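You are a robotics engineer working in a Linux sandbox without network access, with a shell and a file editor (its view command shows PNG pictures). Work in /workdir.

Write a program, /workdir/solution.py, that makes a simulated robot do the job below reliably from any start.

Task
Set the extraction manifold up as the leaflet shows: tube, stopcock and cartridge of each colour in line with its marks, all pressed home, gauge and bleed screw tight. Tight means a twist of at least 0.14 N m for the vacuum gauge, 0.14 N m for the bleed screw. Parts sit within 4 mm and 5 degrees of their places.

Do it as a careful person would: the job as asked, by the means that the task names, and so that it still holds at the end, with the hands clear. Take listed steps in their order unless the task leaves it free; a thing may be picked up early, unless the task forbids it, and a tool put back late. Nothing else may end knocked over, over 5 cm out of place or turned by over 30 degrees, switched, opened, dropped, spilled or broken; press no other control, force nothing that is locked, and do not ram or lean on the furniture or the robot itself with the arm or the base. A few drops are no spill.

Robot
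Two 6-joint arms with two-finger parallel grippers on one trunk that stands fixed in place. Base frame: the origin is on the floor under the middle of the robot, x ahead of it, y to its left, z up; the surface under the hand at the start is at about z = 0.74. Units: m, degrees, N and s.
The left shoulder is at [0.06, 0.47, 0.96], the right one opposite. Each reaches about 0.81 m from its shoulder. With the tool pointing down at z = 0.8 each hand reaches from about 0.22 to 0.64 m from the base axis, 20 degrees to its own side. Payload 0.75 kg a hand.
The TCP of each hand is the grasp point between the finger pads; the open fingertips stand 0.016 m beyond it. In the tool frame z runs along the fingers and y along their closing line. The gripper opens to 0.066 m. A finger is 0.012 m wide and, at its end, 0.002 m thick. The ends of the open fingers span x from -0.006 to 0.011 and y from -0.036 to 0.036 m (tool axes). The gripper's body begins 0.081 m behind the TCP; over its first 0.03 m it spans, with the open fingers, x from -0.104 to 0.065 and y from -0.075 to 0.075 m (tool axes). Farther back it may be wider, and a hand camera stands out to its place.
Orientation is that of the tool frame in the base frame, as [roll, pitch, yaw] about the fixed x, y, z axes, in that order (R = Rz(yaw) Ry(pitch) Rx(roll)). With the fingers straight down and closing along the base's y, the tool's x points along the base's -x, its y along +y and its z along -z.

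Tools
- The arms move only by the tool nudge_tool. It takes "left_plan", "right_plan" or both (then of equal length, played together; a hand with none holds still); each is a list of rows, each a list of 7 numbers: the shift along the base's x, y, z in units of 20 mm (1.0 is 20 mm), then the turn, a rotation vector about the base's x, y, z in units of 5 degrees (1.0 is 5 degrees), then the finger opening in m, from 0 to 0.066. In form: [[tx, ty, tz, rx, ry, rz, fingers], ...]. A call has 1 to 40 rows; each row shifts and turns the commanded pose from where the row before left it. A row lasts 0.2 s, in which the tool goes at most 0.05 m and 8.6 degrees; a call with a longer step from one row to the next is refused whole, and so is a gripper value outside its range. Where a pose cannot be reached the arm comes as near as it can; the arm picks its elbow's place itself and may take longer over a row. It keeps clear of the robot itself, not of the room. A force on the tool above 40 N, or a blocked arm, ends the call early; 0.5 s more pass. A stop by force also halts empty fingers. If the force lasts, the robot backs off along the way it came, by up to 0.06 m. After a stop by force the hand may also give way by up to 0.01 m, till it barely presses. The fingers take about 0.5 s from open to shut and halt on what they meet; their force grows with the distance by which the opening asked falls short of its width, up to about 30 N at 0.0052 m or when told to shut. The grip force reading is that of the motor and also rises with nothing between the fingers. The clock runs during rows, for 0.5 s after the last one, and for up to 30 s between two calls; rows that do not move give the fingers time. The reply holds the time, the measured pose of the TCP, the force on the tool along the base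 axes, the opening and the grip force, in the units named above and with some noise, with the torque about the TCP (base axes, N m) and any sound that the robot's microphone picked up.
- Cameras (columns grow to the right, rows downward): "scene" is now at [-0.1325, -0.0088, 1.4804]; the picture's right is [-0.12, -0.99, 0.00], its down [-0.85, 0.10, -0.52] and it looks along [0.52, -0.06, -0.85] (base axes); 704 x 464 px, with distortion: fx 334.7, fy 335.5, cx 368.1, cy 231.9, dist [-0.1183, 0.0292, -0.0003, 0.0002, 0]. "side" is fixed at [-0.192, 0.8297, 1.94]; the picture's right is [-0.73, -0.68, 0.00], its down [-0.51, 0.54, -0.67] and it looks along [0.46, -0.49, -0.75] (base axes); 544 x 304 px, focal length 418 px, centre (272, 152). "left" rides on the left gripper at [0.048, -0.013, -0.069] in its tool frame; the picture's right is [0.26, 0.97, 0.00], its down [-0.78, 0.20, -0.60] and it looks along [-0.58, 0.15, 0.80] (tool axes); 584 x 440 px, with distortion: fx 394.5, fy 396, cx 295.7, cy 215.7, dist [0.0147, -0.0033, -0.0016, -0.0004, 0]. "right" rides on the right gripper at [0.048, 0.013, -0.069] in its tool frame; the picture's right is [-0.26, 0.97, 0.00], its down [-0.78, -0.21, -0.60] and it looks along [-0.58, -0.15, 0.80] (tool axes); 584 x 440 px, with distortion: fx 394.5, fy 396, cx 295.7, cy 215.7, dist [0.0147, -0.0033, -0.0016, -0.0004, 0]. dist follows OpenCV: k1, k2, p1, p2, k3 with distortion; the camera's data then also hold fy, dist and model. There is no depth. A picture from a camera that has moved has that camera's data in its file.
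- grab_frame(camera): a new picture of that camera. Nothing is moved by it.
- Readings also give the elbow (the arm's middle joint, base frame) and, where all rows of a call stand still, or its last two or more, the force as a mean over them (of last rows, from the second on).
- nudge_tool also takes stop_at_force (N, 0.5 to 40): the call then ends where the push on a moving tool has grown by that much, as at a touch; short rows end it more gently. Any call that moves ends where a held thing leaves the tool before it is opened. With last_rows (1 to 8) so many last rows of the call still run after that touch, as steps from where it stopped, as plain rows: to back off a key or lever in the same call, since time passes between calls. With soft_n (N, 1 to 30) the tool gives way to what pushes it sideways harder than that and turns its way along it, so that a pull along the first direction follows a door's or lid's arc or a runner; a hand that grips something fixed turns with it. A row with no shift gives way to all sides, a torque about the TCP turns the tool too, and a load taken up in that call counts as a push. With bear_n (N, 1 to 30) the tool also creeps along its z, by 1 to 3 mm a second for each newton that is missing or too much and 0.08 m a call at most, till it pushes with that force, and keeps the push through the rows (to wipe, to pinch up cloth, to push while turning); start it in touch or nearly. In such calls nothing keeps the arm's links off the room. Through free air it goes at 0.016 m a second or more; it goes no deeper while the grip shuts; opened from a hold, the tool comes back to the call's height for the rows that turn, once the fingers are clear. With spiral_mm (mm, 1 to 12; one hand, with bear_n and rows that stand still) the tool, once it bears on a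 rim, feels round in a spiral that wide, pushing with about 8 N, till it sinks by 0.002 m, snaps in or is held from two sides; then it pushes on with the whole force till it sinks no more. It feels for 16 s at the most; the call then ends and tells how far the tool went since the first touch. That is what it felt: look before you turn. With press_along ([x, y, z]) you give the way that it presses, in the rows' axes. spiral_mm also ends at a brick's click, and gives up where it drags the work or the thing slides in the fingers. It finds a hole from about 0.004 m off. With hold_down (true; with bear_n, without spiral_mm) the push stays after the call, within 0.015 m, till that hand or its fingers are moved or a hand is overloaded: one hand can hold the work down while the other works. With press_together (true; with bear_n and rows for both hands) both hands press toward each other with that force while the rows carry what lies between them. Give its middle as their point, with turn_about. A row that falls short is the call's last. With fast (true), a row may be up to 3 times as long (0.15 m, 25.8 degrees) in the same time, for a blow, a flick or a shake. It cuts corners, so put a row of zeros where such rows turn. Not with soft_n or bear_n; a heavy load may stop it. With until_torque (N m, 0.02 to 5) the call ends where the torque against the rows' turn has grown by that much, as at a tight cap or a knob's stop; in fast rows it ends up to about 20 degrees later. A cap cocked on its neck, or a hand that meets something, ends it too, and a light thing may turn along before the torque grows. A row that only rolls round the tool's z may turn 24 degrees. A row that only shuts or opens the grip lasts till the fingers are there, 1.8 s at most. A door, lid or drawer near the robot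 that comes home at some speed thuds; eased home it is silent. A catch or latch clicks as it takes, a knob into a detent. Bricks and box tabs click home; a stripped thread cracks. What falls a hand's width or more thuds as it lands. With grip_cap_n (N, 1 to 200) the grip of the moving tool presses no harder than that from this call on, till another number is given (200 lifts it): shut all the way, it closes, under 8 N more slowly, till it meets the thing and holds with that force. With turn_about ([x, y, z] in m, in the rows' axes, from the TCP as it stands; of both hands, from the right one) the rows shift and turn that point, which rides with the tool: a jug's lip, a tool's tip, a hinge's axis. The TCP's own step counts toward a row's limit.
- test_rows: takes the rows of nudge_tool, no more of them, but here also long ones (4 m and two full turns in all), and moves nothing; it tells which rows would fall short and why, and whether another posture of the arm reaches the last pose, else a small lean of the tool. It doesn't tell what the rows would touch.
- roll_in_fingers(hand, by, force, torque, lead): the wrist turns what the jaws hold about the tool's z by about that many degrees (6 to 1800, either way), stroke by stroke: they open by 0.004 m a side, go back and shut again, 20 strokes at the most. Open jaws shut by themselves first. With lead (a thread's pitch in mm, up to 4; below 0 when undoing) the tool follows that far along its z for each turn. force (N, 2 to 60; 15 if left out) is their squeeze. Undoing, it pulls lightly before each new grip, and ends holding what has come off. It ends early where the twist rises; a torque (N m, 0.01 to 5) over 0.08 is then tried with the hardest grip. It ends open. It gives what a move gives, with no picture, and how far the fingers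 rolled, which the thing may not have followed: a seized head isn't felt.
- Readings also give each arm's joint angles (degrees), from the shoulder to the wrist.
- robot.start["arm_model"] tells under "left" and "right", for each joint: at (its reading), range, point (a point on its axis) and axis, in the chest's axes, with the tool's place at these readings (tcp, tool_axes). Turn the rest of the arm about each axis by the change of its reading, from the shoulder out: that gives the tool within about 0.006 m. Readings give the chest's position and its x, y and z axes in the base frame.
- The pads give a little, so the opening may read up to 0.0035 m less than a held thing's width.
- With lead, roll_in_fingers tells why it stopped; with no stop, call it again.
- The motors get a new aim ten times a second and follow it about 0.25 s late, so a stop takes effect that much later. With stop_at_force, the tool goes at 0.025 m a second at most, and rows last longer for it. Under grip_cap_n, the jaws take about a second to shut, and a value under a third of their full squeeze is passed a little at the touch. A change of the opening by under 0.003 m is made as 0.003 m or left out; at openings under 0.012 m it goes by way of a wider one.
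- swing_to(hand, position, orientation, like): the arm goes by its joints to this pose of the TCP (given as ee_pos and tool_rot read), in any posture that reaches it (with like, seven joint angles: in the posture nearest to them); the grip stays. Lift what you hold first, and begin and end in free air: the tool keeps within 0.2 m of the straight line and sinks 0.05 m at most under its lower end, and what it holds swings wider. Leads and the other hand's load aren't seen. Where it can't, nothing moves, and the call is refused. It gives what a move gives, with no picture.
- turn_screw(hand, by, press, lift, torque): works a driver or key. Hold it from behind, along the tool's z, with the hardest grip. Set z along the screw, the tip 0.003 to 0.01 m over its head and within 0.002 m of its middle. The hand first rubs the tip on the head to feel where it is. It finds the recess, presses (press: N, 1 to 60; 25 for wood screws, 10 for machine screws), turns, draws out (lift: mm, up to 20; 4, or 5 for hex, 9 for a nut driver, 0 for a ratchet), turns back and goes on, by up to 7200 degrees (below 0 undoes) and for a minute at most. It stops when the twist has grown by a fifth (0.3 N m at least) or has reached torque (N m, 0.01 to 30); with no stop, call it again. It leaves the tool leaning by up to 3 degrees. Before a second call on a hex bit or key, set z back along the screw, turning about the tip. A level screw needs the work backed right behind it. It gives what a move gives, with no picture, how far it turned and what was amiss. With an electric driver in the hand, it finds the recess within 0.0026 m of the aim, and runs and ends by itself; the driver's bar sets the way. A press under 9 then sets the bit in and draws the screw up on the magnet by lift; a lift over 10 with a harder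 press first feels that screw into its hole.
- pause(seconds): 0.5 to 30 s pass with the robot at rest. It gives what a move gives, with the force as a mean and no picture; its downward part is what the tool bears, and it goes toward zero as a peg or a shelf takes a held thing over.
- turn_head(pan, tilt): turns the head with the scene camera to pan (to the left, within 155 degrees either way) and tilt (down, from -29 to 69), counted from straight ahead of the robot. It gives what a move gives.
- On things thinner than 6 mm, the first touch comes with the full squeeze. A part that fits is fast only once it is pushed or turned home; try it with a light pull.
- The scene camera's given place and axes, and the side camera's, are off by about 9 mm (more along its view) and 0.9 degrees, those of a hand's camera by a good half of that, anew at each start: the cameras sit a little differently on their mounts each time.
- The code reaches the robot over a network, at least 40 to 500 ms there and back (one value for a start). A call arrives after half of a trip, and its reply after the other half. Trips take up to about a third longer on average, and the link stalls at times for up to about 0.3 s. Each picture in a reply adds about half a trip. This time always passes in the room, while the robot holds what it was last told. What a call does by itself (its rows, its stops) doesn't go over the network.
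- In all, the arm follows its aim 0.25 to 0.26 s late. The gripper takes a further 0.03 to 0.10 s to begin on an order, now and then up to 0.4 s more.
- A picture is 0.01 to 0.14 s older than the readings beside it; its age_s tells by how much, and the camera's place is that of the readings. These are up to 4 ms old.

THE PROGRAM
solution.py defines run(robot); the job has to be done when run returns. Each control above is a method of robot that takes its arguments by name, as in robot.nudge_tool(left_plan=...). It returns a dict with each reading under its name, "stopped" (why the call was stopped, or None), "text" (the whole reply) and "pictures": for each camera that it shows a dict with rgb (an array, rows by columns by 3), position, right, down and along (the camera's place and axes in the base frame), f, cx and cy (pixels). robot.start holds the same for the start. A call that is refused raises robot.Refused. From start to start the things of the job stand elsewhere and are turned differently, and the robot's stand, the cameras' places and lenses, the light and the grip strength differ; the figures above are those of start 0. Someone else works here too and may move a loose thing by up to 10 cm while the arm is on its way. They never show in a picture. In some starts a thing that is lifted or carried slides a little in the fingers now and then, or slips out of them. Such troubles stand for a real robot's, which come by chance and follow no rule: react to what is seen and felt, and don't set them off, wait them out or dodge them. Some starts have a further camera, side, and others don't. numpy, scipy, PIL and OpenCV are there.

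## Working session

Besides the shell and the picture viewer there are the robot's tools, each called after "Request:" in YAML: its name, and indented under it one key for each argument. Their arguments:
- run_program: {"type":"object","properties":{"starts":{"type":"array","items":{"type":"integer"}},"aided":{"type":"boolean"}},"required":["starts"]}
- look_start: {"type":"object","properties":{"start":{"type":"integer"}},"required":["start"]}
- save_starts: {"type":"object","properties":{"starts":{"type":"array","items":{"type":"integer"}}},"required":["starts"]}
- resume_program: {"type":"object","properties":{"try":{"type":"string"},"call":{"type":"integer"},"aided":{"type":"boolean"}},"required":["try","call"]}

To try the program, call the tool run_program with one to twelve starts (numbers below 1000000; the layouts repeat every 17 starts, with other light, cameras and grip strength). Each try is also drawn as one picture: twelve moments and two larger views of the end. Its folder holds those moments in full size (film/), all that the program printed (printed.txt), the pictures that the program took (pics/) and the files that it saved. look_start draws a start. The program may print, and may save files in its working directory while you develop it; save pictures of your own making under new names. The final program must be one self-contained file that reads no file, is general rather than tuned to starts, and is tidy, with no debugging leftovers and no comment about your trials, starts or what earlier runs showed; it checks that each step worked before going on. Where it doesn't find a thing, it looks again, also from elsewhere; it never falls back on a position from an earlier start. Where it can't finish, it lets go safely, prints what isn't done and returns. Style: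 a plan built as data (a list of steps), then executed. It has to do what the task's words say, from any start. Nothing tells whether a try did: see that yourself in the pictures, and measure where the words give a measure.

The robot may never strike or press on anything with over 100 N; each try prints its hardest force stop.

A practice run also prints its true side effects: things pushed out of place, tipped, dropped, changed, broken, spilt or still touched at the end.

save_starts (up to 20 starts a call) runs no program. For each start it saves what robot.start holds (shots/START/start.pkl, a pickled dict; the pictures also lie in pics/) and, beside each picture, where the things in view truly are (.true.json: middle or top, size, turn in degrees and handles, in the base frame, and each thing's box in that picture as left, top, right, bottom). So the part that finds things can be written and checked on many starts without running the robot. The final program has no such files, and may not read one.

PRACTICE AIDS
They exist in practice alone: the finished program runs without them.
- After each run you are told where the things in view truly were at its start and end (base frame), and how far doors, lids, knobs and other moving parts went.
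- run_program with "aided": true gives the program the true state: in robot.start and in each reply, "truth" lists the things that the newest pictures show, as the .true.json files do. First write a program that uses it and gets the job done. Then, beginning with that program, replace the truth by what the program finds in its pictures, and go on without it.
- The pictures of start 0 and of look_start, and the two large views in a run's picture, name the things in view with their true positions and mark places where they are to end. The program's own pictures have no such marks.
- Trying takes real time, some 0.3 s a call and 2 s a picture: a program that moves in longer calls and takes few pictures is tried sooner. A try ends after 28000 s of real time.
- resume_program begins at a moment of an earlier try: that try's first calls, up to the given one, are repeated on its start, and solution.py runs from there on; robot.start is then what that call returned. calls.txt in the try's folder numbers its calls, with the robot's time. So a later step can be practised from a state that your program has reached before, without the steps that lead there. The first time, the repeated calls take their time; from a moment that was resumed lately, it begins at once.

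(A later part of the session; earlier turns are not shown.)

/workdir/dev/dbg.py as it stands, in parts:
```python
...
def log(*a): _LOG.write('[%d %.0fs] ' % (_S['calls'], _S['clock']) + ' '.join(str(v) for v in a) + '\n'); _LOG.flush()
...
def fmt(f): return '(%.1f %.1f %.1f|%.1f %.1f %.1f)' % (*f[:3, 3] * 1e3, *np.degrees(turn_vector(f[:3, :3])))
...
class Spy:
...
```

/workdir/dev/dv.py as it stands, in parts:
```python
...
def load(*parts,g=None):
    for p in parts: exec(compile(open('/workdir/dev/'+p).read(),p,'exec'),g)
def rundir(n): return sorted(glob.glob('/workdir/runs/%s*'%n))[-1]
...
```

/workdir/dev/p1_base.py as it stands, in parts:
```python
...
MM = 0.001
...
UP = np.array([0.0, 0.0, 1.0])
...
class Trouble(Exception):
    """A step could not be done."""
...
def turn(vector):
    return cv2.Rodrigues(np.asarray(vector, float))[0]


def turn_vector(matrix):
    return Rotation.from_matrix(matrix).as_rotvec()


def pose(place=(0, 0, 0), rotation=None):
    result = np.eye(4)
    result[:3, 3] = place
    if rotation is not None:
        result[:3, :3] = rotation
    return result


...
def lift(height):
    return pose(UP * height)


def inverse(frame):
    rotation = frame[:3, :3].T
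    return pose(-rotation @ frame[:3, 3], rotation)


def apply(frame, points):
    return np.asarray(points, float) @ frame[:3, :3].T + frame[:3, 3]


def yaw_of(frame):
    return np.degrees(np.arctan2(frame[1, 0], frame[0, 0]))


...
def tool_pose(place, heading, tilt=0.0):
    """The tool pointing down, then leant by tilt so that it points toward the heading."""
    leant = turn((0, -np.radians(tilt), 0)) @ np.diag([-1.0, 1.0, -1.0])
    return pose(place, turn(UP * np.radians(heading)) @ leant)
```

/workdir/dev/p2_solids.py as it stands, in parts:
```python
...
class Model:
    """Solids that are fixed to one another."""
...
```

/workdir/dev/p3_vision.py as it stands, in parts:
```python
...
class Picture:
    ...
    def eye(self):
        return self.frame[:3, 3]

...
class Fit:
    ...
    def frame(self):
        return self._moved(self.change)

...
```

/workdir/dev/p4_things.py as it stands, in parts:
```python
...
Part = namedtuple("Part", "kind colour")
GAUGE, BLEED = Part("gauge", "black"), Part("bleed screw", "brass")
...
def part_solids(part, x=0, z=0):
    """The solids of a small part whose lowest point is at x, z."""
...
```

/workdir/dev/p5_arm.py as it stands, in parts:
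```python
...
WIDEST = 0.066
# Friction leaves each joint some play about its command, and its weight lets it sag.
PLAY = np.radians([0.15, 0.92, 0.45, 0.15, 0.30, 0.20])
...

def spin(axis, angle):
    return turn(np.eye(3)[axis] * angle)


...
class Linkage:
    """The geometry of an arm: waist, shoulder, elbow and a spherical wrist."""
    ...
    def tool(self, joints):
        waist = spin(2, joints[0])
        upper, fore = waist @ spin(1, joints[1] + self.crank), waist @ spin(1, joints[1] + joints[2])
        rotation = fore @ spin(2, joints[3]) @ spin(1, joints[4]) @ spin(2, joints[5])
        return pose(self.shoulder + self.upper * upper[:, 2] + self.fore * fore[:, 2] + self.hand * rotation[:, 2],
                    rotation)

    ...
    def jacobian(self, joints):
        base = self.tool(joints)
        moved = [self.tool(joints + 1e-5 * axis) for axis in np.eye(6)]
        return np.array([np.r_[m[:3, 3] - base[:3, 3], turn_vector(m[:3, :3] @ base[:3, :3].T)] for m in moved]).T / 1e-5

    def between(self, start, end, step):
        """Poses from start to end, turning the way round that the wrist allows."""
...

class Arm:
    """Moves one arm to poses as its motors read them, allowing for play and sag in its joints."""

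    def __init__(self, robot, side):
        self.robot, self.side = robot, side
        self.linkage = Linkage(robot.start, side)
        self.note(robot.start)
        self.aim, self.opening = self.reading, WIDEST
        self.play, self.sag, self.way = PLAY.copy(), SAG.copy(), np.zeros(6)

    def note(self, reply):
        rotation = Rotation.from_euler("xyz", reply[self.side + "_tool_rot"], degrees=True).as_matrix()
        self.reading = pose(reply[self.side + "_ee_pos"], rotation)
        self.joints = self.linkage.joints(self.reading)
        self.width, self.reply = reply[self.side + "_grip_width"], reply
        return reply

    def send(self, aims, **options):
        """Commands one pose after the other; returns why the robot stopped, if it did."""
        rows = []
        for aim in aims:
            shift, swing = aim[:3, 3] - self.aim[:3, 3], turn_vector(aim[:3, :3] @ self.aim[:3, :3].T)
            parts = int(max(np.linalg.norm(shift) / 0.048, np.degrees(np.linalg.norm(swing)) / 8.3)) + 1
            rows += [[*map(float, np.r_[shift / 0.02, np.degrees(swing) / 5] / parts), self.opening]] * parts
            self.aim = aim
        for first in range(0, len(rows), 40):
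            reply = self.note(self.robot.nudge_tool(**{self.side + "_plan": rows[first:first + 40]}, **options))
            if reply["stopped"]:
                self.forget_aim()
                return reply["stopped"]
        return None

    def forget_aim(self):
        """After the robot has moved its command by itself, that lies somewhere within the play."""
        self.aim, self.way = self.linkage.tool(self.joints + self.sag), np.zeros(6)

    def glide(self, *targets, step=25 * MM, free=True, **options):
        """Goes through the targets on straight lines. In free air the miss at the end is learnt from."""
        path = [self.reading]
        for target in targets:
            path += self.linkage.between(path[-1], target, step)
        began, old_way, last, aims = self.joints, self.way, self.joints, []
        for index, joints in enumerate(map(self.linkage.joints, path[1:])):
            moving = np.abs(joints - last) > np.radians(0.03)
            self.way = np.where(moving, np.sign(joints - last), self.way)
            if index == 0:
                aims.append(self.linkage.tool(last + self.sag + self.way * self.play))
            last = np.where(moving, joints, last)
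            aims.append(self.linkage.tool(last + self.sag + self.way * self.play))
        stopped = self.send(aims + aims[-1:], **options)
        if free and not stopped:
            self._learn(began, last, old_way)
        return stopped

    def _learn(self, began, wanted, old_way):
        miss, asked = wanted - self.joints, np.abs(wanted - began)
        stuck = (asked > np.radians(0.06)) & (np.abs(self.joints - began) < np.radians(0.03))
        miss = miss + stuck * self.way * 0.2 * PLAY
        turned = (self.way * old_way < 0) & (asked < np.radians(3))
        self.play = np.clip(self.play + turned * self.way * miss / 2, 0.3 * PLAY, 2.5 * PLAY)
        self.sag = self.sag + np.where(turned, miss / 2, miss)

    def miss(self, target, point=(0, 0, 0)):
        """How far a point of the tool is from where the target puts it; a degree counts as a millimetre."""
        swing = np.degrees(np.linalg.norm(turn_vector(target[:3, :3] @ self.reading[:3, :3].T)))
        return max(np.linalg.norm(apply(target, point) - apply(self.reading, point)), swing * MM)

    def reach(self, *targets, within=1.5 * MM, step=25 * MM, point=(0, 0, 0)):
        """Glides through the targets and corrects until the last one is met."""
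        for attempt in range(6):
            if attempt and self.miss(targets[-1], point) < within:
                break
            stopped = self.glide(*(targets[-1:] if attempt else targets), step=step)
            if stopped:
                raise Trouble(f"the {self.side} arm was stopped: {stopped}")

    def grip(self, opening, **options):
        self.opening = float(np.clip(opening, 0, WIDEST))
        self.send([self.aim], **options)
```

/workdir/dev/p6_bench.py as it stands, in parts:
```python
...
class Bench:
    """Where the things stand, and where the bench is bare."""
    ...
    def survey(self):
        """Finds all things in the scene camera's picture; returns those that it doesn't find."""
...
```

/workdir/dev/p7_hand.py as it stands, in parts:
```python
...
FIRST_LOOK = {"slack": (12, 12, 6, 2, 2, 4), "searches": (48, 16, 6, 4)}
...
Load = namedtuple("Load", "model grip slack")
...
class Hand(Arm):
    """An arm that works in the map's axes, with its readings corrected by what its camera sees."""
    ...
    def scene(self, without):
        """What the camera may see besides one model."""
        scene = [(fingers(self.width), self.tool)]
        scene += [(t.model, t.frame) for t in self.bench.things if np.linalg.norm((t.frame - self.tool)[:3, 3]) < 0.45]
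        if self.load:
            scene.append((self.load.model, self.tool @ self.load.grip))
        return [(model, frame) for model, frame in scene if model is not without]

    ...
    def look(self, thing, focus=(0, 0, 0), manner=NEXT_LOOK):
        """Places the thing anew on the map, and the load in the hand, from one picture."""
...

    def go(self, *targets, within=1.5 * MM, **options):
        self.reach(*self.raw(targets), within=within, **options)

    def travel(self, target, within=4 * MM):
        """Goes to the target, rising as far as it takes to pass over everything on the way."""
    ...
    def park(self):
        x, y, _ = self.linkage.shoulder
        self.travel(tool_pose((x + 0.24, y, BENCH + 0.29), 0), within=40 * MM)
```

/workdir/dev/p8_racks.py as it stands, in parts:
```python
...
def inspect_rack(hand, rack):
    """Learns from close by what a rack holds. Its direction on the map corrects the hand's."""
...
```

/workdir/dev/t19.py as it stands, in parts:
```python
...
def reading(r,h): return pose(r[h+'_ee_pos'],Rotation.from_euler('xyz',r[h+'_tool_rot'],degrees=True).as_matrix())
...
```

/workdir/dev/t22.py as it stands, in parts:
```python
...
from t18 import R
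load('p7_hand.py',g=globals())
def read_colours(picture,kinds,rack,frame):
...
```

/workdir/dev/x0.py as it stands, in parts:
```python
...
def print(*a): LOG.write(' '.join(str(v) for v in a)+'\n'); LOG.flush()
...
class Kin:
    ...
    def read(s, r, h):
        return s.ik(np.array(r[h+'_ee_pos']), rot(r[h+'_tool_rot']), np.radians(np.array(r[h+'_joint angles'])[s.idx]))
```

View /tmp/a.png

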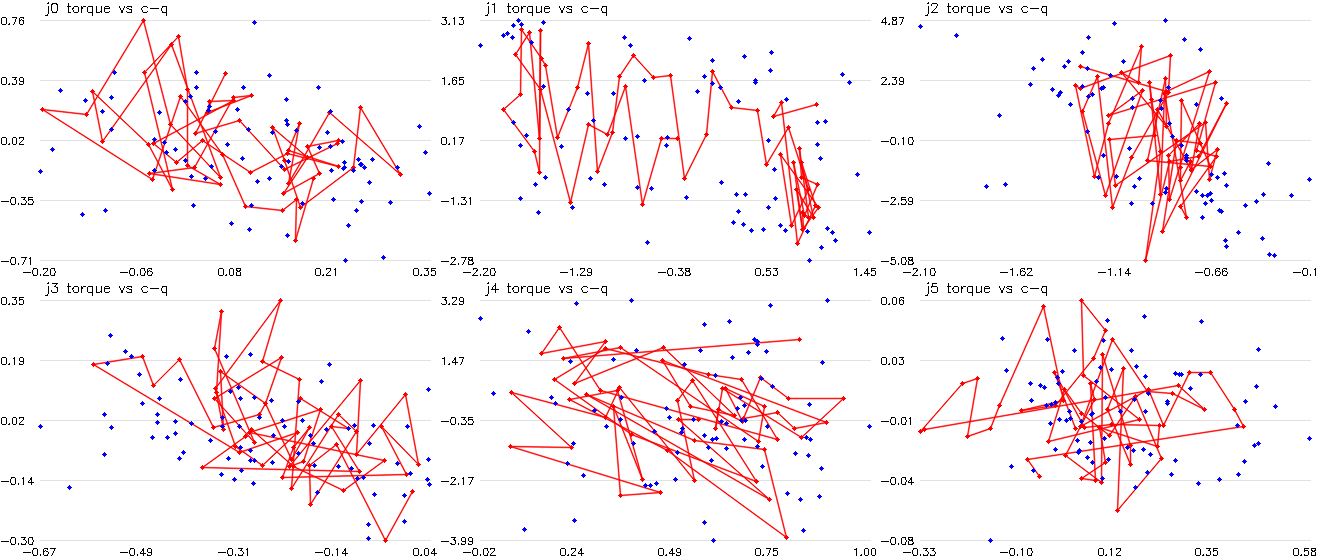

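```bash
cd /workdir/dev; cat > t27.py <<'P'
from dv import *
load('p1_base.py','p5_arm.py',g=globals())
st=pickle.load(open('/workdir/shots/13/start.pkl','rb')); lk=Linkage(st,'right')
D=pickle.load(open(rundir('013')+'/D.pkl','rb'))[1:]
C=np.array([d[1][-1] for d in D]); R=np.array([(d[2]+d[3])/2 for d in D]); tag=np.array([d[0] for d in D])
E=C-R; 
for t in set(tag): E[tag==t]-=E[tag==t].mean(0)
Pc=np.array([lk.tool(np.radians(c))[:3,3] for c in C])*1e3
print(np.corrcoef(E[:56].T).round(2)); print(np.corrcoef(E[56:].T).round(2))
J=lk.jacobian(np.radians(C[0])); X=np.radians(E)@J.T; X[:,:3]*=1e3; X[:,3:]=np.degrees(X[:,3:]); print('cart sd',X[:56].std(0),X[56:].std(0))
def per(u,y,ps):
    o=[]
    for p in ps:
        A=np.c_[np.cos(2*np.pi*u/p),np.sin(2*np.pi*u/p),np.ones(len(u))]; r=y-A@np.linalg.lstsq(A,y,rcond=None)[0]; o.append(1-r.var()/y.var())
    k=np.argmax(o); return '%.2f@%.2f'%(o[k],ps[k])
for j in range(6):
    print(j,'own',per(C[:,j],E[:,j],np.geomspace(.1,2,200)),'xyz',[per(Pc[:,a],E[:,j],np.geomspace(.8,12,300)) for a in range(3)])
P
python t27.py
```

```text
[[ 1.    0.05 -0.11 -0.35  0.02  0.55]
 [ 0.05  1.   -0.9  -0.15  0.75  0.21]
 [-0.11 -0.9   1.    0.19 -0.87 -0.21]
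 [-0.35 -0.15  0.19  1.   -0.17 -0.19]
 [ 0.02  0.75 -0.87 -0.17  1.    0.22]
 [ 0.55  0.21 -0.21 -0.19  0.22  1.  ]]
[[ 1.    0.1  -0.32 -0.17  0.05  0.07]
 [ 0.1   1.   -0.56  0.05  0.23  0.  ]
 [-0.32 -0.56  1.    0.14 -0.52 -0.27]
 [-0.17  0.05  0.14  1.   -0.26 -0.54]
 [ 0.05  0.23 -0.52 -0.26  1.    0.08]
 [ 0.07  0.   -0.27 -0.54  0.08  1.  ]]
cart sd [0.802 0.816 0.95  0.131 0.15  0.148] [0.605 0.571 0.588 0.155 0.177 0.128]
0 own 0.08@0.32 xyz ['0.07@0.92', '0.06@7.29', '0.15@1.65']
1 own 0.12@0.11 xyz ['0.08@1.82', '0.09@6.14', '0.09@1.47']
2 own 0.14@0.15 xyz ['0.06@2.00', '0.07@6.72', '0.09@1.21']
3 own 0.10@0.74 xyz ['0.10@0.98', '0.10@1.96', '0.10@1.39']
4 own 0.04@0.20 xyz ['0.06@2.44', '0.02@2.79', '0.08@0.85']
5 own 0.06@0.20 xyz ['0.08@0.94', '0.10@8.66', '0.09@6.42']
```

```bash
cd /workdir/dev; cat > t28.py <<'P'
from dv import *
load('p1_base.py','p5_arm.py',g=globals())
st=pickle.load(open('/workdir/shots/13/start.pkl','rb')); lk=Linkage(st,'right')
D=pickle.load(open(rundir('012')+'/D.pkl','rb'))
def cart(a,b):
    A,B=lk.tool(np.radians(a)),lk.tool(np.radians(b)); return np.r_[(A-B)[:3,3]*1e3,np.degrees(turn_vector(A[:3,:3]@B[:3,:3].T))].round(2)
for i,d in enumerate(D):
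    if d[0]=='wait': print('wait',cart(d[2],D[i-1][2]),(d[2]-D[i-1][2]).round(2))
D=pickle.load(open(rundir('013')+'/D.pkl','rb'))[1:]
X=np.array([cart(d[1][-1],d[2]) for d in D]); tag=np.array([d[0] for d in D])
for t in dict.fromkeys(tag):
    m=tag==t; print('%-14s'%t,X[m].mean(0).round(1),X[m].std(0,ddof=1).round(2)); X[m]-=X[m].mean(0)
print('lag1',[(np.corrcoef(X[1:,k],X[:-1,k])[0,1]).round(2) for k in range(6)])
print(np.corrcoef(X.T).round(2))
P
python t28.py
```

```text
wait [-0.2  0.  -0.1  0.  -0.   0. ] [ 0.01 -0.04  0.09  0.   -0.05  0.01]
wait [ 0.1  -0.5  -0.5  -0.03  0.09 -0.  ] [-0.06  0.07 -0.03  0.02  0.06 -0.06]
wait [-0.5  -0.4  -1.   -0.03  0.09  0.  ] [-0.02 -0.05  0.28  0.02 -0.13 -0.02]
wait [-0.2 -0.   0.4  0.  -0.   0. ] [ 0.01 -0.05  0.02 -0.    0.04  0.01]
wait [ 0.3  0.1  0.5  0.  -0.  -0. ] [-0.01  0.07 -0.22  0.    0.15 -0.01]
wait [ 0.1  -0.1  -0.1   0.09  0.03  0.  ] [-0.05 -0.    0.03  0.1  -0.04 -0.07]
wait [ 0.1 -0.1 -0.1  0.  -0.   0. ] [-0.01  0.01 -0.    0.   -0.01 -0.01]
all 1 1 1      [-1.6  0.6 -5.1 -0.6  0.8 -0.1] [0.8  1.04 1.39 0.18 0.12 0.12]
all 1 3 1      [-1.7  0.4 -4.3 -0.6  0.8 -0.1] [0.51 0.86 0.91 0.11 0.14 0.2 ]
all 2.5 1 1    [-2.3  1.  -4.5 -0.5  0.7 -0. ] [1.36 1.25 0.89 0.13 0.08 0.19]
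all 2.5 3 1    [-1.4  0.8 -3.9 -0.5  0.7 -0.1] [0.83 0.69 1.39 0.2  0.28 0.17]
all 2.5 6 1    [-1.9  0.3 -3.7 -0.5  0.7 -0. ] [0.48 0.66 0.67 0.15 0.14 0.15]
all 1 1 -1     [ 5.2  0.8 24.3  1.  -2.7  0. ] [0.8  0.63 0.7  0.12 0.22 0.16]
all 1 3 -1     [ 5.3  0.7 23.3  1.1 -2.7 -0.1] [0.78 0.74 0.57 0.12 0.09 0.09]
all 2.5 3 -1   [ 5.4  0.2 23.3  1.2 -2.7  0.1] [1.22 1.08 1.22 0.11 0.14 0.13]
wrist 1 1 1    [ 0.4 -0.7 11.4  0.2 -0.7 -0.3] [0.69 0.48 0.68 0.13 0.17 0.1 ]
wrist 1 3 1    [ 1.6  0.5 13.   0.3 -0.8 -0.2] [0.63 0.6  0.78 0.15 0.22 0.11]
wrist 2 1 1    [ 1.9  1.2 11.8  0.4 -0.8 -0.3] [0.75 0.73 0.87 0.21 0.22 0.14]
wrist 2 3 1    [ 1.6  1.  10.1  0.2 -0.7 -0.2] [0.29 0.66 0.51 0.2  0.11 0.18]
wrist 1 1 -1   [ 3.3  0.8  8.6  0.1 -1.1  0.1] [0.68 0.51 0.46 0.14 0.22 0.16]
wrist 2 2 -1   [ 3.2  0.2  7.2  0.1 -1.   0.1] [0.6  0.57 0.21 0.18 0.17 0.14]
lag1 [np.float64(-0.06), np.float64(0.04), np.float64(-0.04), np.float64(-0.27), np.float64(-0.32), np.float64(-0.02)]
[[ 1.    0.32  0.23  0.18 -0.57 -0.03]
 [ 0.32  1.    0.15  0.5  -0.39 -0.04]
 [ 0.23  0.15  1.    0.02 -0.25 -0.05]
 [ 0.18  0.5   0.02  1.   -0.38  0.15]
 [-0.57 -0.39 -0.25 -0.38  1.   -0.07]
 [-0.03 -0.04 -0.05  0.15 -0.07  1.  ]]
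```

```bash
cd /workdir/dev
python - <<'P'
s=open('p5_arm.py').read()
a=s.index('# Friction leaves each joint'); b=s.index('def spin(')
s=s[:a]+'''# Its weight lets each joint sag below its command, and friction leaves it some play about that.
SAG = np.radians([0.0, -0.9, -0.5, 0.0, 0.1, 0.0])
PLAY = np.radians([0.14, 1.2, 0.25, 0.17, 0.3, 0.15])
SAG_DOUBT = np.radians([0.08, 0.4, 0.3, 0.3, 0.3, 0.1])
# How much the end of a move scatters, and how far off the command may be after a call led by force.
SCATTER = np.r_[[0.7 * MM] * 3, np.radians([0.14] * 3)]
AIM_DOUBT = np.r_[[8 * MM] * 3, np.radians([1.0] * 3)]


'''+s[b:]
a=s.index('class Arm:')
s=s[:a]+'''class Arm:
    """Moves one arm to poses as its motors read them. A Kalman filter follows the sag and the play of
    its joints, and the error in what it takes the standing command to be."""

    def __init__(self, robot, side):
        self.robot, self.side = robot, side
        self.linkage = Linkage(robot.start, side)
        self.note(robot.start)
        self.opening, self.sag, self.play = WIDEST, SAG, PLAY
        self.doubt = np.diag(np.r_[SAG_DOUBT, 0.3 * PLAY, np.zeros(6)] ** 2)
        self.forget_aim()

    def note(self, reply):
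        rotation = Rotation.from_euler("xyz", reply[self.side + "_tool_rot"], degrees=True).as_matrix()
        self.reading = pose(reply[self.side + "_ee_pos"], rotation)
        self.joints = self.linkage.joints(self.reading)
        self.width, self.reply = reply[self.side + "_grip_width"], reply
        return reply

    def forget_aim(self):
        """For when the robot has moved its command by itself."""
        self.aim = self.linkage.tool(self.joints + self.sag)
        self.doubt[12:], self.doubt[:, 12:] = 0, 0
        self.doubt[12:, 12:] = np.diag(AIM_DOUBT ** 2)

    def send(self, aims, **options):
        """Commands one pose after the other; returns why the robot stopped, if it did."""
        rows = []
        for aim in aims:
            shift, swing = aim[:3, 3] - self.aim[:3, 3], turn_vector(aim[:3, :3] @ self.aim[:3, :3].T)
            parts = int(max(np.linalg.norm(shift) / 0.048, np.degrees(np.linalg.norm(swing)) / 8.3)) + 1
            rows += [[*map(float, np.r_[shift / 0.02, np.degrees(swing) / 5] / parts), self.opening]] * parts
            self.aim = aim
        for first in range(0, len(rows), 40):
            reply = self.note(self.robot.nudge_tool(**{self.side + "_plan": rows[first:first + 40]}, **options))
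            if reply["stopped"]:
                self.forget_aim()
                return reply["stopped"]
        return None

    def glide(self, *targets, step=25 * MM, free=True, **options):
        """Goes through the targets on straight lines. In free air the miss at the end is learnt from."""
        path = [self.reading]
        for target in targets:
            path += self.linkage.between(path[-1], target, step)
        began, last, way, aims = self.joints, self.joints, np.zeros(6), []
        for joints in map(self.linkage.joints, path[1:]):
            moving = np.abs(joints - last) > np.radians(0.06)
            way = np.where(moving, np.sign(joints - last), way)
            if not aims:
                aims.append(self.linkage.tool(last + self.sag + 0.8 * way * self.play))
            last = np.where(moving, joints, last)
            aims.append(self.linkage.tool(last + self.sag + way * self.play))
        stopped = self.send(aims + aims[-1:], **options)
        change = min(np.abs(self.joints - began).max() / np.radians(40), 1)
        self.doubt[:12, :12] += np.diag(np.r_[SAG_DOUBT, 0.2 * PLAY] ** 2) * (change ** 2 + 0.003)
        if free and not stopped:
            moved = self.joints - began
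            self._learn(np.where(way, way, np.sign(moved) * (np.abs(moved) > np.radians(0.2))))
        return stopped

    def _learn(self, way):
        """A joint that has just moved stands at one end of its play."""
        known, to_joints = way != 0, np.linalg.inv(self.linkage.jacobian(self.joints))
        slopes = np.hstack([np.eye(6), np.diag(way), -to_joints])[known]
        surprise = (self.linkage.joints(self.aim) - self.joints - self.sag - way * self.play)[known]
        noise = (to_joints * SCATTER ** 2) @ to_joints.T + np.eye(6) * np.radians(0.07) ** 2
        gain = self.doubt @ slopes.T @ np.linalg.inv(slopes @ self.doubt @ slopes.T + noise[np.ix_(known, known)])
        sag, play, shift, swing = np.split(gain @ surprise, [6, 12, 15])
        self.doubt = self.doubt - gain @ slopes @ self.doubt
        self.sag, self.play = self.sag + sag, np.clip(self.play + play, 0.2 * PLAY, 3 * PLAY)
        self.aim = pose(self.aim[:3, 3] + shift, turn(swing) @ self.aim[:3, :3])

    def miss(self, target, point=(0, 0, 0)):
        """How far a point of the tool is from where the target puts it; height counts half, and a
        degree as a millimetre."""
        swing = np.degrees(np.linalg.norm(turn_vector(target[:3, :3] @ self.reading[:3, :3].T)))
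        return max(np.linalg.norm((apply(target, point) - apply(self.reading, point)) * (1, 1, 0.5)), swing * MM)

    def reach(self, *targets, within=2 * MM, step=25 * MM, point=(0, 0, 0)):
        """Glides through the targets and corrects until the last one is met."""
        for attempt in range(6):
            if attempt and self.miss(targets[-1], point) < within:
                break
            stopped = self.glide(*(targets[-1:] if attempt else targets), step=step)
            if stopped:
                raise Trouble(f"the {self.side} arm was stopped: {stopped}")

    def grip(self, opening, **options):
        self.opening = float(np.clip(opening, 0, WIDEST))
        self.send([self.aim], **options)
'''
open('p5_arm.py','w').write(s)
s=open('p7_hand.py').read().replace('within=1.5 * MM','within=2 * MM'); open('p7_hand.py','w').write(s)
P
cat >> dbg.py <<'E'
_glide0 = Arm.glide
def _glide(self, *t, **k):
    r = _glide0(self, *t, **k); e = self.reading[:3, 3] - t[-1][:3, 3]
    log('      miss', (e * 1e3).round(1), np.degrees(turn_vector(self.reading[:3, :3] @ t[-1][:3, :3].T)).round(1), *(('sag', np.degrees(self.sag).round(2), 'play', np.degrees(self.play).round(2)) if _S.get('kf') else ()))
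    return r
Arm.glide = _glide
def truth(*names):
    for t in _S['last'].get('truth', []):
        if any(n in t['name'] for n in names): log('   TRUE', t['name'], {k: v for k, v in t.items() if k not in ('name', 'box', 'handles')})
E
cat > e10.py <<'E'
def take(hand, rack, part, heading, tilt, height, opening):
    seat=rack.seat(part); focus=seat[:3,3]+UP*height*MM
    def goal(up): return tool_pose(apply(rack.frame,focus)+UP*up,heading,tilt)@pose((-0.002,0,0))
    hand.opening=opening
    hand.travel(goal(0.06)); hand.look(rack,focus,FIRST_LOOK)
    for up in (0.025,0):
        hand.go(goal(up),within=1.5*MM,step=10*MM); hand.look(rack,focus); log('err',fmt(inverse(goal(up))@hand.tool))
    hand.grip(0); held=rack.holds.pop(part)
    hand.load=Load(Model(part_solids(part)),inverse(hand.tool)@rack.frame@seat,(1.5,1.5,2,2,2,2))
    hand.look(rack,focus); log('grip',fmt(hand.load.grip))
    hand.go(lift(0.05)@hand.tool,step=10*MM,within=0.01)
def run(robot):
    robot=Spy(robot); b=Bench(robot); H={h:Hand(robot,h,b) for h in('left','right')}; L,R=H['left'],H['right']; _S['kf']=1
    for h,s in(('left',1),('right',-1)): H[h].reach(tool_pose((0.3,0.47*s,1.03),0),within=0.03)
    robot.turn_head(pan=0,tilt=45); b.survey()
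    rack=[r for r in b.racks if r.frame[1,3]<0 and GAUGE not in r.holds][0]; rack=inspect_rack(R,rack); hand=R; lid=b.lid
    for i,(colour,off,how) in enumerate((('red',(0,0),'bear'),('yellow',(0,0),'spiral'),('green',(2.5,0),'bear'),('blue',(0,3),'spiral'),('purple',(0,0),'rows'))):
        part=Part('stopcock',colour); log('=====',colour,off,how)
        take(hand,rack,part,yaw_of(rack.frame)+90,0,34,0.024)
        seat=pose(((i-2)*0.034,0,0.05)); focus=seat[:3,3]
        def goal(up): return lid.frame@seat@pose((off[0]*MM,off[1]*MM,up))@inverse(hand.load.grip)
        def err(): log('err',fmt(inverse(lid.frame@seat)@hand.tool@hand.load.grip),'grip',fmt(hand.load.grip))
        hand.travel(goal(0.05)); hand.look(lid,focus,FIRST_LOOK)
        for up in(0.02,0.01,0.003):
            hand.go(goal(up),within=1.5*MM,step=10*MM); hand.look(lid,focus); err()
        if how=='rows':
            for k in range(8): hand.send([lift(-0.006)@hand.aim]*3); hand.look(lid,focus); err()
        else:
            hand.send([hand.aim]*(10 if how=='bear' else 3),bear_n=28,press_along=[0,0,-1],**({'spiral_mm':4} if how=='spiral' else {})); hand.forget_aim()
            hand.look(lid,focus); err()
        truth(colour+' stop','lid')
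        if how=='rows': hand.glide(hand.reading,free=False)
        hand.grip(0.024); hand.load=None; lid.holds[part]=((i-2)*34,42); hand.go(lift(0.05)@hand.tool,step=10*MM,within=0.01); hand.look(lid,focus); truth(colour+' stop','lid')
    R.park()
E
LIB="p1_base.py p2_solids.py p3_vision.py p4_things.py p5_arm.py p6_bench.py p7_hand.py p8_racks.py"; ./mk.sh $LIB dbg.py e10.py; python -c "
import json,glob
print(json.load(open(glob.glob('/workdir/shots/0/pics/*scene.true.json')[0])).__class__, str(json.load(open(glob.glob('/workdir/shots/0/pics/*scene.true.json')[0])))[:500])"
```

```text
<class 'dict'> {'time_s': 0.0, 'things': [{'name': 'manifold tank', 'centre': [0.427, -0.066, 0.787], 'size': [0.28, 0.078, 0.095], 'yaw': -105.0, 'tilt': 0, 'foot_top_z': [0.74, 0.835], 'box': [309, 158, 424, 216]}, {'name': 'tube carrier', 'centre': [0.434, 0.249, 0.782], 'size': [0.265, 0.063, 0.084], 'yaw': -80.0, 'tilt': 0, 'foot_top_z': [0.74, 0.824], 'box': [198, 174, 302, 226]}, {'name': 'manifold lid', 'centre': [0.406, -0.397, 0.765], 'size': [0.292, 0.078, 0.05], 'yaw': -91.0, 'tilt': 0, 'foot_top_z
```

Request:
run_program:
  starts: [0]
  aided: true

```text
start 0: the program crashed; ended at 113 s after 80 calls; force stops 1, the hardest at 40 N; side effects: none; picture: runs/014_start0/film.png
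truly, at the start (base frame, m): manifold tank middle [0.427, -0.066, 0.787], turned -105.0 degrees; tube carrier middle [0.434, 0.249, 0.782], turned -80.0 degrees; manifold lid middle [0.406, -0.397, 0.765], turned -91.0 degrees; red collection tube middle [0.573, 0.169, 0.781], turned -76.0 degrees; yellow collection tube middle [0.547, 0.277, 0.781], turned -76.0 degrees; green collection tube middle [0.582, 0.133, 0.781], turned -76.0 degrees; blue collection tube middle [0.556, 0.241, 0.781], turned -76.0 degrees; purple collection tube middle [0.565, 0.205, 0.781], turned -76.0 degrees; red stopcock middle [0.56, -0.278, 0.766], turned -90.0 degrees; red cartridge middle [0.666, 0.257, 0.781], turned -86.0 degrees; yellow stopcock middle [0.561, -0.315, 0.766], turned -90.0 degrees; yellow cartridge middle [0.673, 0.146, 0.781], turned -86.0 degrees; green stopcock middle [0.56, -0.204, 0.766], turned -90.0 degrees; green cartridge middle [0.668, 0.22, 0.781], turned -86.0 degrees; blue stopcock middle [0.561, -0.352, 0.766], turned -90.0 degrees; blue cartridge middle [0.664, 0.293, 0.781], turned -86.0 degrees
truly, at the end (base frame, m): manifold tank middle [0.427, -0.066, 0.787], turned -105.0 degrees; tube carrier middle [0.434, 0.249, 0.782], turned -80.0 degrees; manifold lid middle [0.416, -0.393, 0.765], turned -92.0 degrees; red collection tube middle [0.573, 0.169, 0.781], turned -76.0 degrees; yellow collection tube middle [0.547, 0.277, 0.781], turned -76.0 degrees; green collection tube middle [0.582, 0.133, 0.781], turned -76.0 degrees; blue collection tube middle [0.556, 0.241, 0.781], turned -76.0 degrees; purple collection tube middle [0.565, 0.205, 0.781], turned -76.0 degrees; red stopcock middle [0.415, -0.318, 0.8], turned -92.0 degrees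; red cartridge middle [0.666, 0.257, 0.781], turned -86.0 degrees; yellow stopcock middle [0.413, -0.352, 0.8], turned -92.0 degrees; yellow cartridge middle [0.673, 0.146, 0.781], turned -86.0 degrees; green stopcock middle [0.412, -0.386, 0.8], turned -94.0 degrees; green cartridge middle [0.668, 0.22, 0.781], turned -86.0 degrees; blue stopcock middle [0.554, -0.355, 0.766], turned -90.0 degrees; blue cartridge middle [0.664, 0.293, 0.781], turned -86.0 degrees
Traceback (most recent call last):
  File "solution.py", line 1231, in run
    hand.grip(0.024); hand.load=None; lid.holds[part]=((i-2)*34,42); hand.go(lift(0.05)@hand.tool,step=10*MM,within=0.01); hand.look(lid,focus); truth(colour+' stop','lid')
                                                                                                                           ~~~~~~~~~^^^^^^^^^^^
  File "solution.py", line 1037, in look
    raise Lost(thing)
<run_path>.Lost: the lid was not found
```

```bash
cd /workdir; sed -n '/===== red/,$p' runs/014_start0/log.txt | cut -c1-260 | grep -v "fit p" | head -130
```

```text
[6 14s] ===== red (0, 0) bear
[7 18s]     nudge r 10 send<glide<reach<go  F [1.5 1.4 2.5] w24.2 z845.6 
[7 18s]       miss [ 0.3 -0.8  2.8] [-0.   0.2 -0.1] sag [ 0.03 -0.81 -0.23  0.2  -0.07 -0.04] play [0.12 0.55 0.26 0.16 0.27 0.14]
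[9 20s]     nudge r 6 send<glide<reach<go  F [2.2 1.8 3.1] w24.2 z805.8 
[9 20s]       miss [ 0.7  0.1 -0.8] [-0.1  0.3 -0.2] sag [ 0.03 -0.76 -0.21  0.17 -0.17 -0.07] play [0.11 0.5  0.26 0.16 0.27 0.16]
[10 20s] err (-1.0 0.1 0.6|0.1 0.4 0.1)
[11 22s]     nudge r 5 send<glide<reach<go  F [0.2 1.6 3.3] w24.2 z779.7 
[11 22s]       miss [-0.5 -0.5 -1.7] [ 0.1  0.  -0. ] sag [ 0.04 -0.87 -0.19  0.13 -0.12 -0.06] play [0.11 0.49 0.26 0.18 0.27 0.16]
[12 22s] err (0.4 -0.6 2.0|-0.0 0.2 0.0)
[13 23s]     nudge r 1 send<grip<take<run  F [-9.1 -2.9  3.4] w10.6 z779.5 
[14 23s] grip (1.4 0.1 31.7|127.6 -126.9 0.8)
[15 26s]     nudge r 8 send<glide<reach<go  F [-0.4 -0.5 -5.6] w10.6 z813.3 
[15 26s]       miss [ -3.9  -1.5 -16.2] [-0.7  1.8 -0.1] sag [ 0.06 -1.68 -0.18  0.11 -0.19 -0.06] play [0.11 1.31 0.28 0.18 0.23 0.16]
[16 30s]     nudge r 14 send<glide<reach<go  F [ 9.   3.7 -1. ] w10.6 z877.9 
[16 30s]       miss [2.5 0.6 6.8] [ 0.6 -0.9  0.4] sag [ 0.03 -1.1  -0.01  0.31 -0.26  0.03] play [0.1  1.07 0.32 0.17 0.25 0.19]
[17 31s]     nudge r 3 send<glide<reach<go  F [-0.4  0.4  3. ] w10.6 z869.5 
[17 31s]       miss [-2.   0.2 -1.6] [-0.1  0.3 -0.2] sag [ 0.03 -1.12 -0.15  0.16 -0.16 -0.  ] play [0.1  0.98 0.32 0.18 0.24 0.18]
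[19 33s]     nudge r 6 send<glide<reach<go  F [-6.7 -3.5  1.3] w10.6 z839.2 
[19 33s]       miss [-0.4 -0.6 -1.5] [-0.1  0.1 -0.2] sag [ 0.04 -1.17 -0.18  0.1  -0.11 -0.01] play [0.1  0.95 0.35 0.17 0.25 0.17]
[20 33s] err (1.3 0.3 18.6|-0.2 0.2 -0.2) grip (1.1 0.2 31.8|-127.7 126.6 -1.4)
[21 35s]     nudge r 3 send<glide<reach<go  F [1.7 0.9 4.1] w10.6 z831.3 
[21 35s]       miss [ 0.9 -1.3  0.7] [ 0.2 -0.2 -0.1] sag [ 0.06 -1.12 -0.23  0.12 -0.03 -0.  ] play [0.11 0.98 0.37 0.17 0.25 0.18]
[22 36s]     nudge r 3 send<glide<reach<go  F [-7.5 -3.4  1. ] w10.6 z829.9 
[22 36s]       miss [ 0.1 -1.  -0.7] [-0.  -0.  -0.1] sag [ 0.08 -1.13 -0.25  0.12  0.02 -0.  ] play [0.12 0.97 0.39 0.16 0.27 0.17]
[23 36s] err (0.9 0.6 9.2|0.0 -0.0 -0.1) grip (1.1 0.2 31.8|-127.7 126.5 -1.5)
[24 38s]     nudge r 3 send<glide<reach<go  F [1.8 0.1 3.2] w10.6 z823.1 
[24 38s]       miss [-0.8 -0.9 -0.6] [-0.1  0.2  0.2] sag [ 0.08 -1.15 -0.28  0.12  0.01 -0.  ] play [0.12 0.96 0.37 0.16 0.28 0.18]
[25 38s] err (1.0 -1.0 2.3|-0.3 -0.1 0.1) grip (1.1 0.2 31.8|-127.8 126.5 -1.6)
[26 41s]     nudge r 10 send<run {'bear_n': 28, 'press_along': [0, 0, -1]} F [-1.5 -0.5  2.7] w10.6 z806.2 stopped in row 10 (right hand): the force on the tool passed its limit at 40 N (the readings are from after the stop); the commanded pose is now the meas
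[27 41s] err (-0.4 2.4 -14.8|1.2 0.6 0.7) grip (1.1 0.2 31.8|-127.8 126.5 -1.6)
[27 41s]    TRUE manifold lid {'centre': [0.408, -0.395, 0.765], 'size': [0.292, 0.078, 0.05], 'yaw': -92.0, 'tilt': 0, 'foot_top_z': [0.74, 0.79]}
[27 41s]    TRUE red stopcock {'centre': [0.406, -0.321, 0.8], 'size': [0.012, 0.021, 0.036], 'yaw': -92.0, 'tilt': 0, 'foot_top_z': [0.782, 0.818]}
[28 43s]     nudge r 1 send<grip<run  F [-0.4 -0.9  1.7] w23.6 z806.3  stops so far: 1, the hardest at 40 N
[29 45s]     nudge r 8 send<glide<reach<go  F [-1.   0.2 -5.2] w23.6 z854.2  stops so far: 1, the hardest at 40 N
[29 45s]       miss [-1.9 -0.8 -2.1] [-0.1  0.4 -0. ] sag [ 0.08 -1.18 -0.3   0.11 -0.01 -0.  ] play [0.12 0.96 0.37 0.16 0.27 0.18]
[30 45s]    TRUE manifold lid {'centre': [0.409, -0.394, 0.765], 'size': [0.292, 0.078, 0.05], 'yaw': -92.0, 'tilt': 0, 'foot_top_z': [0.74, 0.79]}
[30 45s]    TRUE red stopcock {'centre': [0.407, -0.32, 0.8], 'size': [0.012, 0.021, 0.036], 'yaw': -92.0, 'tilt': 0, 'foot_top_z': [0.782, 0.818]}
[30 45s] ===== yellow (0, 0) spiral
[31 48s]     nudge r 12 send<glide<reach<go  F [-8.1 -2.1  1.4] w23.6 z836.1  stops so far: 1, the hardest at 40 N
[31 48s]       miss [-2.7 -0.3 -4.6] [-0.1  0.4 -0.1] sag [ 0.08 -1.45 -0.45  0.11 -0.   -0.03] play [0.12 0.87 0.35 0.16 0.26 0.18]
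[33 51s]     nudge r 6 send<glide<reach<go  F [2.3 0.7 3.3] w23.6 z808.4  stops so far: 1, the hardest at 40 N
[33 51s]       miss [ 3.  -0.1  2.2] [-0.1 -0.1  0.4] sag [ 0.08 -1.32 -0.33  0.19 -0.06  0.  ] play [0.12 0.86 0.36 0.12 0.28 0.17]
[34 52s]     nudge r 3 send<glide<reach<go  F [11.1  3.6 -2.1] w23.6 z805.3  stops so far: 1, the hardest at 40 N
[34 52s]       miss [ 1.5  0.3 -0.9] [ 0.2 -0.1  0.1] sag [ 0.08 -1.38 -0.26  0.13 -0.04  0.01] play [0.12 0.9  0.37 0.12 0.27 0.2 ]
[35 53s]     nudge r 3 send<glide<reach<go  F [12.   2.8 -2.9] w23.6 z804.0  stops so far: 1, the hardest at 40 N
[35 53s]       miss [ 0.  -0.3 -2.2] [0.1 0.1 0.1] sag [ 0.09 -1.45 -0.25  0.11 -0.04  0.01] play [0.12 0.95 0.37 0.12 0.27 0.21]
[36 53s] err (-0.4 -0.2 2.5|-0.0 0.3 -0.1)
[37 55s]     nudge r 5 send<glide<reach<go  F [2.6 0.7 4.1] w23.6 z781.7  stops so far: 1, the hardest at 40 N
[37 55s]       miss [1.7 0.1 0.2] [ 0.1 -0.2 -0.1] sag [ 0.09 -1.44 -0.18  0.1  -0.02  0.01] play [0.13 0.96 0.37 0.12 0.27 0.21]
[38 57s]     nudge r 3 send<glide<reach<go  F [11.   3.9 -2.7] w23.6 z779.9  stops so far: 1, the hardest at 40 N
[38 57s]       miss [-0.5 -0.5 -1.6] [-0.1  0.1 -0.2] sag [ 0.08 -1.49 -0.18  0.08 -0.    0.02] play [0.14 0.99 0.37 0.12 0.27 0.19]
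[39 57s] err (-0.1 -0.5 1.6|0.1 0.3 0.2)
[40 58s]     nudge r 1 send<grip<take<run  F [4.4 0.6 0.8] w10.6 z780.4  stops so far: 1, the hardest at 40 N
[41 58s] grip (1.3 -0.2 32.8|-127.1 127.0 -0.6)
[42 61s]     nudge r 8 send<glide<reach<go  F [ 0.3  0.2 -5.1] w10.6 z826.0  stops so far: 1, the hardest at 40 N
[42 61s]       miss [-0.8 -0.7 -4.4] [-0.3  0.3 -0. ] sag [ 0.08 -1.64 -0.28  0.16  0.06  0.01] play [0.14 1.06 0.44 0.11 0.3  0.19]
[43 64s]     nudge r 13 send<glide<reach<go  F [ 8.7  3.  -1.7] w10.6 z875.1  stops so far: 1, the hardest at 40 N
[43 64s]       miss [ 0.7 -0.3  2.8] [ 0.2 -0.8  0.1] sag [ 0.06 -1.15 -0.47  0.26  0.31  0.02] play [0.14 0.92 0.43 0.11 0.29 0.19]
[45 66s]     nudge r 6 send<glide<reach<go  F [0.6 1.1 3.6] w10.6 z842.3  stops so far: 1, the hardest at 40 N
[45 66s]       miss [ 0.9 -0.2  0.5] [ 0.1 -0.   0.2] sag [ 0.04 -1.16 -0.42  0.36  0.27  0.05] play [0.14 0.93 0.43 0.11 0.29 0.17]
[46 66s] err (0.4 1.5 20.6|-0.2 0.4 0.1) grip (1.0 -0.0 32.8|-126.9 127.0 -1.2)
[47 68s]     nudge r 4 send<glide<reach<go  F [1.9 0.  4.1] w10.6 z832.2  stops so far: 1, the hardest at 40 N
[47 68s]       miss [0.3 0.4 0.5] [0.3 0.1 0. ] sag [ 0.03 -1.15 -0.39  0.38  0.24  0.06] play [0.14 0.95 0.43 0.15 0.29 0.17]
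[48 68s] err (-0.7 0.5 10.2|-0.1 0.4 0.1) grip (0.9 -0.1 32.9|-126.9 126.9 -1.3)
[49 70s]     nudge r 3 send<glide<reach<go  F [ 2.1 -0.8  3.7] w10.6 z825.4  stops so far: 1, the hardest at 40 N
[49 70s]       miss [0.6 1.  0.4] [-0.1 -0.1 -0. ] sag [ 0.04 -1.15 -0.33  0.36  0.22  0.05] play [0.13 0.96 0.44 0.14 0.29 0.17]
[50 70s] err (-0.9 0.9 3.5|0.1 -0.1 0.0) grip (0.9 -0.0 32.9|-126.9 126.9 -1.3)
[51 75s]     nudge r 3 send<run {'bear_n': 28, 'press_along': [0, 0, -1], 'spiral_mm': 4} F [-0.9  0.5  4. ] w10.6 z806.0 stopped in row 3 (right hand): it sank and bears again, or is held from two sides; the commanded pose is now the measured one the right to
[52 75s] err (-0.2 3.6 -17.4|1.7 1.3 0.6) grip (0.9 -0.0 32.9|-126.9 126.9 -1.3)
[52 75s]    TRUE manifold lid {'centre': [0.412, -0.392, 0.765], 'size': [0.292, 0.078, 0.05], 'yaw': -92.0, 'tilt': 0, 'foot_top_z': [0.74, 0.79]}
[52 75s]    TRUE yellow stopcock {'centre': [0.409, -0.352, 0.8], 'size': [0.012, 0.021, 0.036], 'yaw': -91.0, 'tilt': 0, 'foot_top_z': [0.782, 0.818]}
[53 77s]     nudge r 1 send<grip<run  F [-1.9 -1.5  1.8] w23.6 z806.1  stops so far: 1, the hardest at 40 N
[54 79s]     nudge r 8 send<glide<reach<go  F [-1.  -1.5 -5.7] w23.6 z855.2  stops so far: 1, the hardest at 40 N
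[54 79s]       miss [-2.3 -1.5 -0.9] [-0.3  0.4 -0.2] sag [ 0.04 -1.17 -0.36  0.37  0.18  0.04] play [0.13 0.96 0.44 0.14 0.28 0.17]
[55 79s]    TRUE manifold lid {'centre': [0.413, -0.39, 0.765], 'size': [0.292, 0.078, 0.05], 'yaw': -92.0, 'tilt': 0, 'foot_top_z': [0.74, 0.79]}
[55 79s]    TRUE yellow stopcock {'centre': [0.41, -0.35, 0.8], 'size': [0.012, 0.021, 0.036], 'yaw': -91.0, 'tilt': 0, 'foot_top_z': [0.782, 0.818]}
[55 79s] ===== green (2.5, 0) bear
[56 83s]     nudge r 15 send<glide<reach<go  F [-10.3  -5.1   2.1] w23.6 z833.2  stops so far: 1, the hardest at 40 N
[56 83s]       miss [-1.7 -2.  -7.5] [-0.   0.5  0.1] sag [ 0.06 -1.68 -0.39  0.19  0.34  0.1 ] play [0.14 0.8  0.41 0.14 0.25 0.19]
[57 84s]     nudge r 3 send<glide<reach<go  F [-6.9 -4.2 -3.5] w23.6 z842.2  stops so far: 1, the hardest at 40 N
[57 84s]       miss [0.6 0.8 1.5] [-0.2 -0.1  0.1] sag [ 0.06 -1.6  -0.41  0.28  0.3   0.09] play [0.13 0.74 0.4  0.12 0.24 0.18]
[59 86s]     nudge r 6 send<glide<reach<go  F [-1.1 -0.8  2.2] w23.6 z808.7  stops so far: 1, the hardest at 40 N
[59 86s]       miss [0.4 0.5 2.1] [ 0.3 -0.1  0.1] sag [ 0.07 -1.53 -0.39  0.23  0.31  0.11] play [0.14 0.8  0.4  0.11 0.24 0.17]
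[60 86s] err (-1.1 0.5 -1.9|-0.2 -0.1 -0.1)
[61 88s]     nudge r 5 send<glide<reach<go  F [3.9 1.9 2.4] w23.6 z782.5  stops so far: 1, the hardest at 40 N
[61 88s]       miss [-0.1  0.6  0.7] [ 0.  -0.2 -0. ] sag [ 0.06 -1.51 -0.39  0.24  0.32  0.11] play [0.13 0.81 0.4  0.11 0.24 0.17]
[62 88s] err (-0.2 0.3 -0.6|-0.2 0.1 0.0)
[63 90s]     nudge r 1 send<grip<take<run  F [-2.2 -2.1  5.3] w11.0 z782.1  stops so far: 1, the hardest at 40 N
[64 90s] grip (1.9 -0.2 34.3|-127.2 126.7 0.4)
[65 93s]     nudge r 8 send<glide<reach<go  F [-1.1 -1.5 -5.9] w11.0 z822.9  stops so far: 1, the hardest at 40 N
[65 93s]       miss [-0.9 -0.4 -9.2] [-0.4  0.7 -0.1] sag [ 0.07 -1.88 -0.42  0.25  0.39  0.1 ] play [0.13 1.08 0.39 0.11 0.26 0.17]
[66 97s]     nudge r 17 send<glide<reach<go  F [ 9.1  2.7 -1.2] w11.0 z879.2  stops so far: 1, the hardest at 40 N
[66 97s]       miss [1.7 0.3 5.2] [ 0.5 -0.7  0.1] sag [ 0.04 -1.52 -0.33  0.19  0.29  0.12] play [0.13 0.9  0.42 0.11 0.27 0.15]
[68 99s]     nudge r 6 send<glide<reach<go  F [1.  0.7 3.3] w11.0 z842.6  stops so far: 1, the hardest at 40 N
[68 99s]       miss [ 0.1 -0.6 -1.1] [-0.3 -0.   0.2] sag [ 0.04 -1.55 -0.31  0.24  0.36  0.12] play [0.13 0.84 0.41 0.07 0.27 0.15]
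[69 99s] err (4.0 0.8 19.0|-0.1 -0.3 0.1) grip (1.4 -0.3 34.5|-126.7 126.4 -0.0)
[70 101s]     nudge r 3 send<glide<reach<go  F [ 2.1 -0.2  4.6] w11.0 z834.1  stops so far: 1, the hardest at 40 N
[70 101s]       miss [ 1.4 -0.3  0.8] [-0.2  0.   0.1] sag [ 0.03 -1.57 -0.18  0.26  0.27  0.11] play [0.14 0.85 0.42 0.09 0.28 0.16]
[71 102s]     nudge r 3 send<glide<reach<go  F [ 7.1  2.4 -1.8] w11.0 z833.6  stops so far: 1, the hardest at 40 N
[71 102s]       miss [1.4 0.5 0.3] [ 0.  -0.3  0. ] sag [ 0.03 -1.55 -0.12  0.26  0.29  0.11] play [0.14 0.83 0.42 0.09 0.28 0.16]
[72 103s]     nudge r 3 send<glide<reach<go  F [ 4.5  0.9 -0.6] w11.0 z832.5  stops so far: 1, the hardest at 40 N
[72 103s]       miss [-0.7  0.1 -0.8] [-0.1  0.   0. ] sag [ 0.03 -1.54 -0.16  0.25  0.32  0.11] play [0.14 0.83 0.42 0.09 0.28 0.16]
[73 103s] err (2.2 -0.8 8.9|-0.1 -0.1 -0.1) grip (1.4 -0.2 34.5|-126.8 126.4 -0.1)
[74 105s]     nudge r 3 send<glide<reach<go  F [-2.   0.2  2.8] w11.0 z824.7  stops so far: 1, the hardest at 40 N
[74 105s]       miss [-0.2  0.5 -0.9] [-0.  -0.1 -0.1] sag [ 0.04 -1.54 -0.16  0.21  0.35  0.11] play [0.14 0.81 0.41 0.09 0.27 0.16]
[75 105s] err (2.2 0.1 4.0|0.1 0.2 -0.3) grip (1.5 -0.2 34.1|-126.9 126.3 -0.1)
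[76 108s]     nudge r 10 send<run {'bear_n': 28, 'press_along': [0, 0, -1]} F [-7.5 -1.7 39.1] w10.6 z805.3  heard: snap stops so far: 1, the hardest at 40 N
[77 108s] err (-0.2 4.2 -10.0|1.6 -0.1 -0.2) grip (1.5 -0.2 34.1|-126.9 126.3 -0.1)
[77 108s]    TRUE manifold lid {'centre': [0.416, -0.391, 0.765], 'size': [0.292, 0.078, 0.05], 'yaw': -92.0, 'tilt': 0, 'foot_top_z': [0.74, 0.79]}
[77 108s]    TRUE green stopcock {'centre': [0.412, -0.385, 0.8], 'size': [0.012, 0.021, 0.036], 'yaw': -93.0, 'tilt': 1, 'foot_top_z': [0.782, 0.818]}
[78 111s]     nudge r 1 send<grip<run  F [-0.2  0.7  1.7] w23.6 z806.3  stops so far: 1, the hardest at 40 N
[79 113s]     nudge r 8 send<glide<reach<go  F [-0.3  0.7 -6.4] w23.6 z853.7  stops so far: 1, the hardest at 40 N
[79 113s]       miss [-1.8  0.6 -2.6] [-0.   0.5 -0. ] sag [ 0.04 -1.58 -0.19  0.2   0.33  0.11] play [0.14 0.82 0.43 0.09 0.27 0.16]
```

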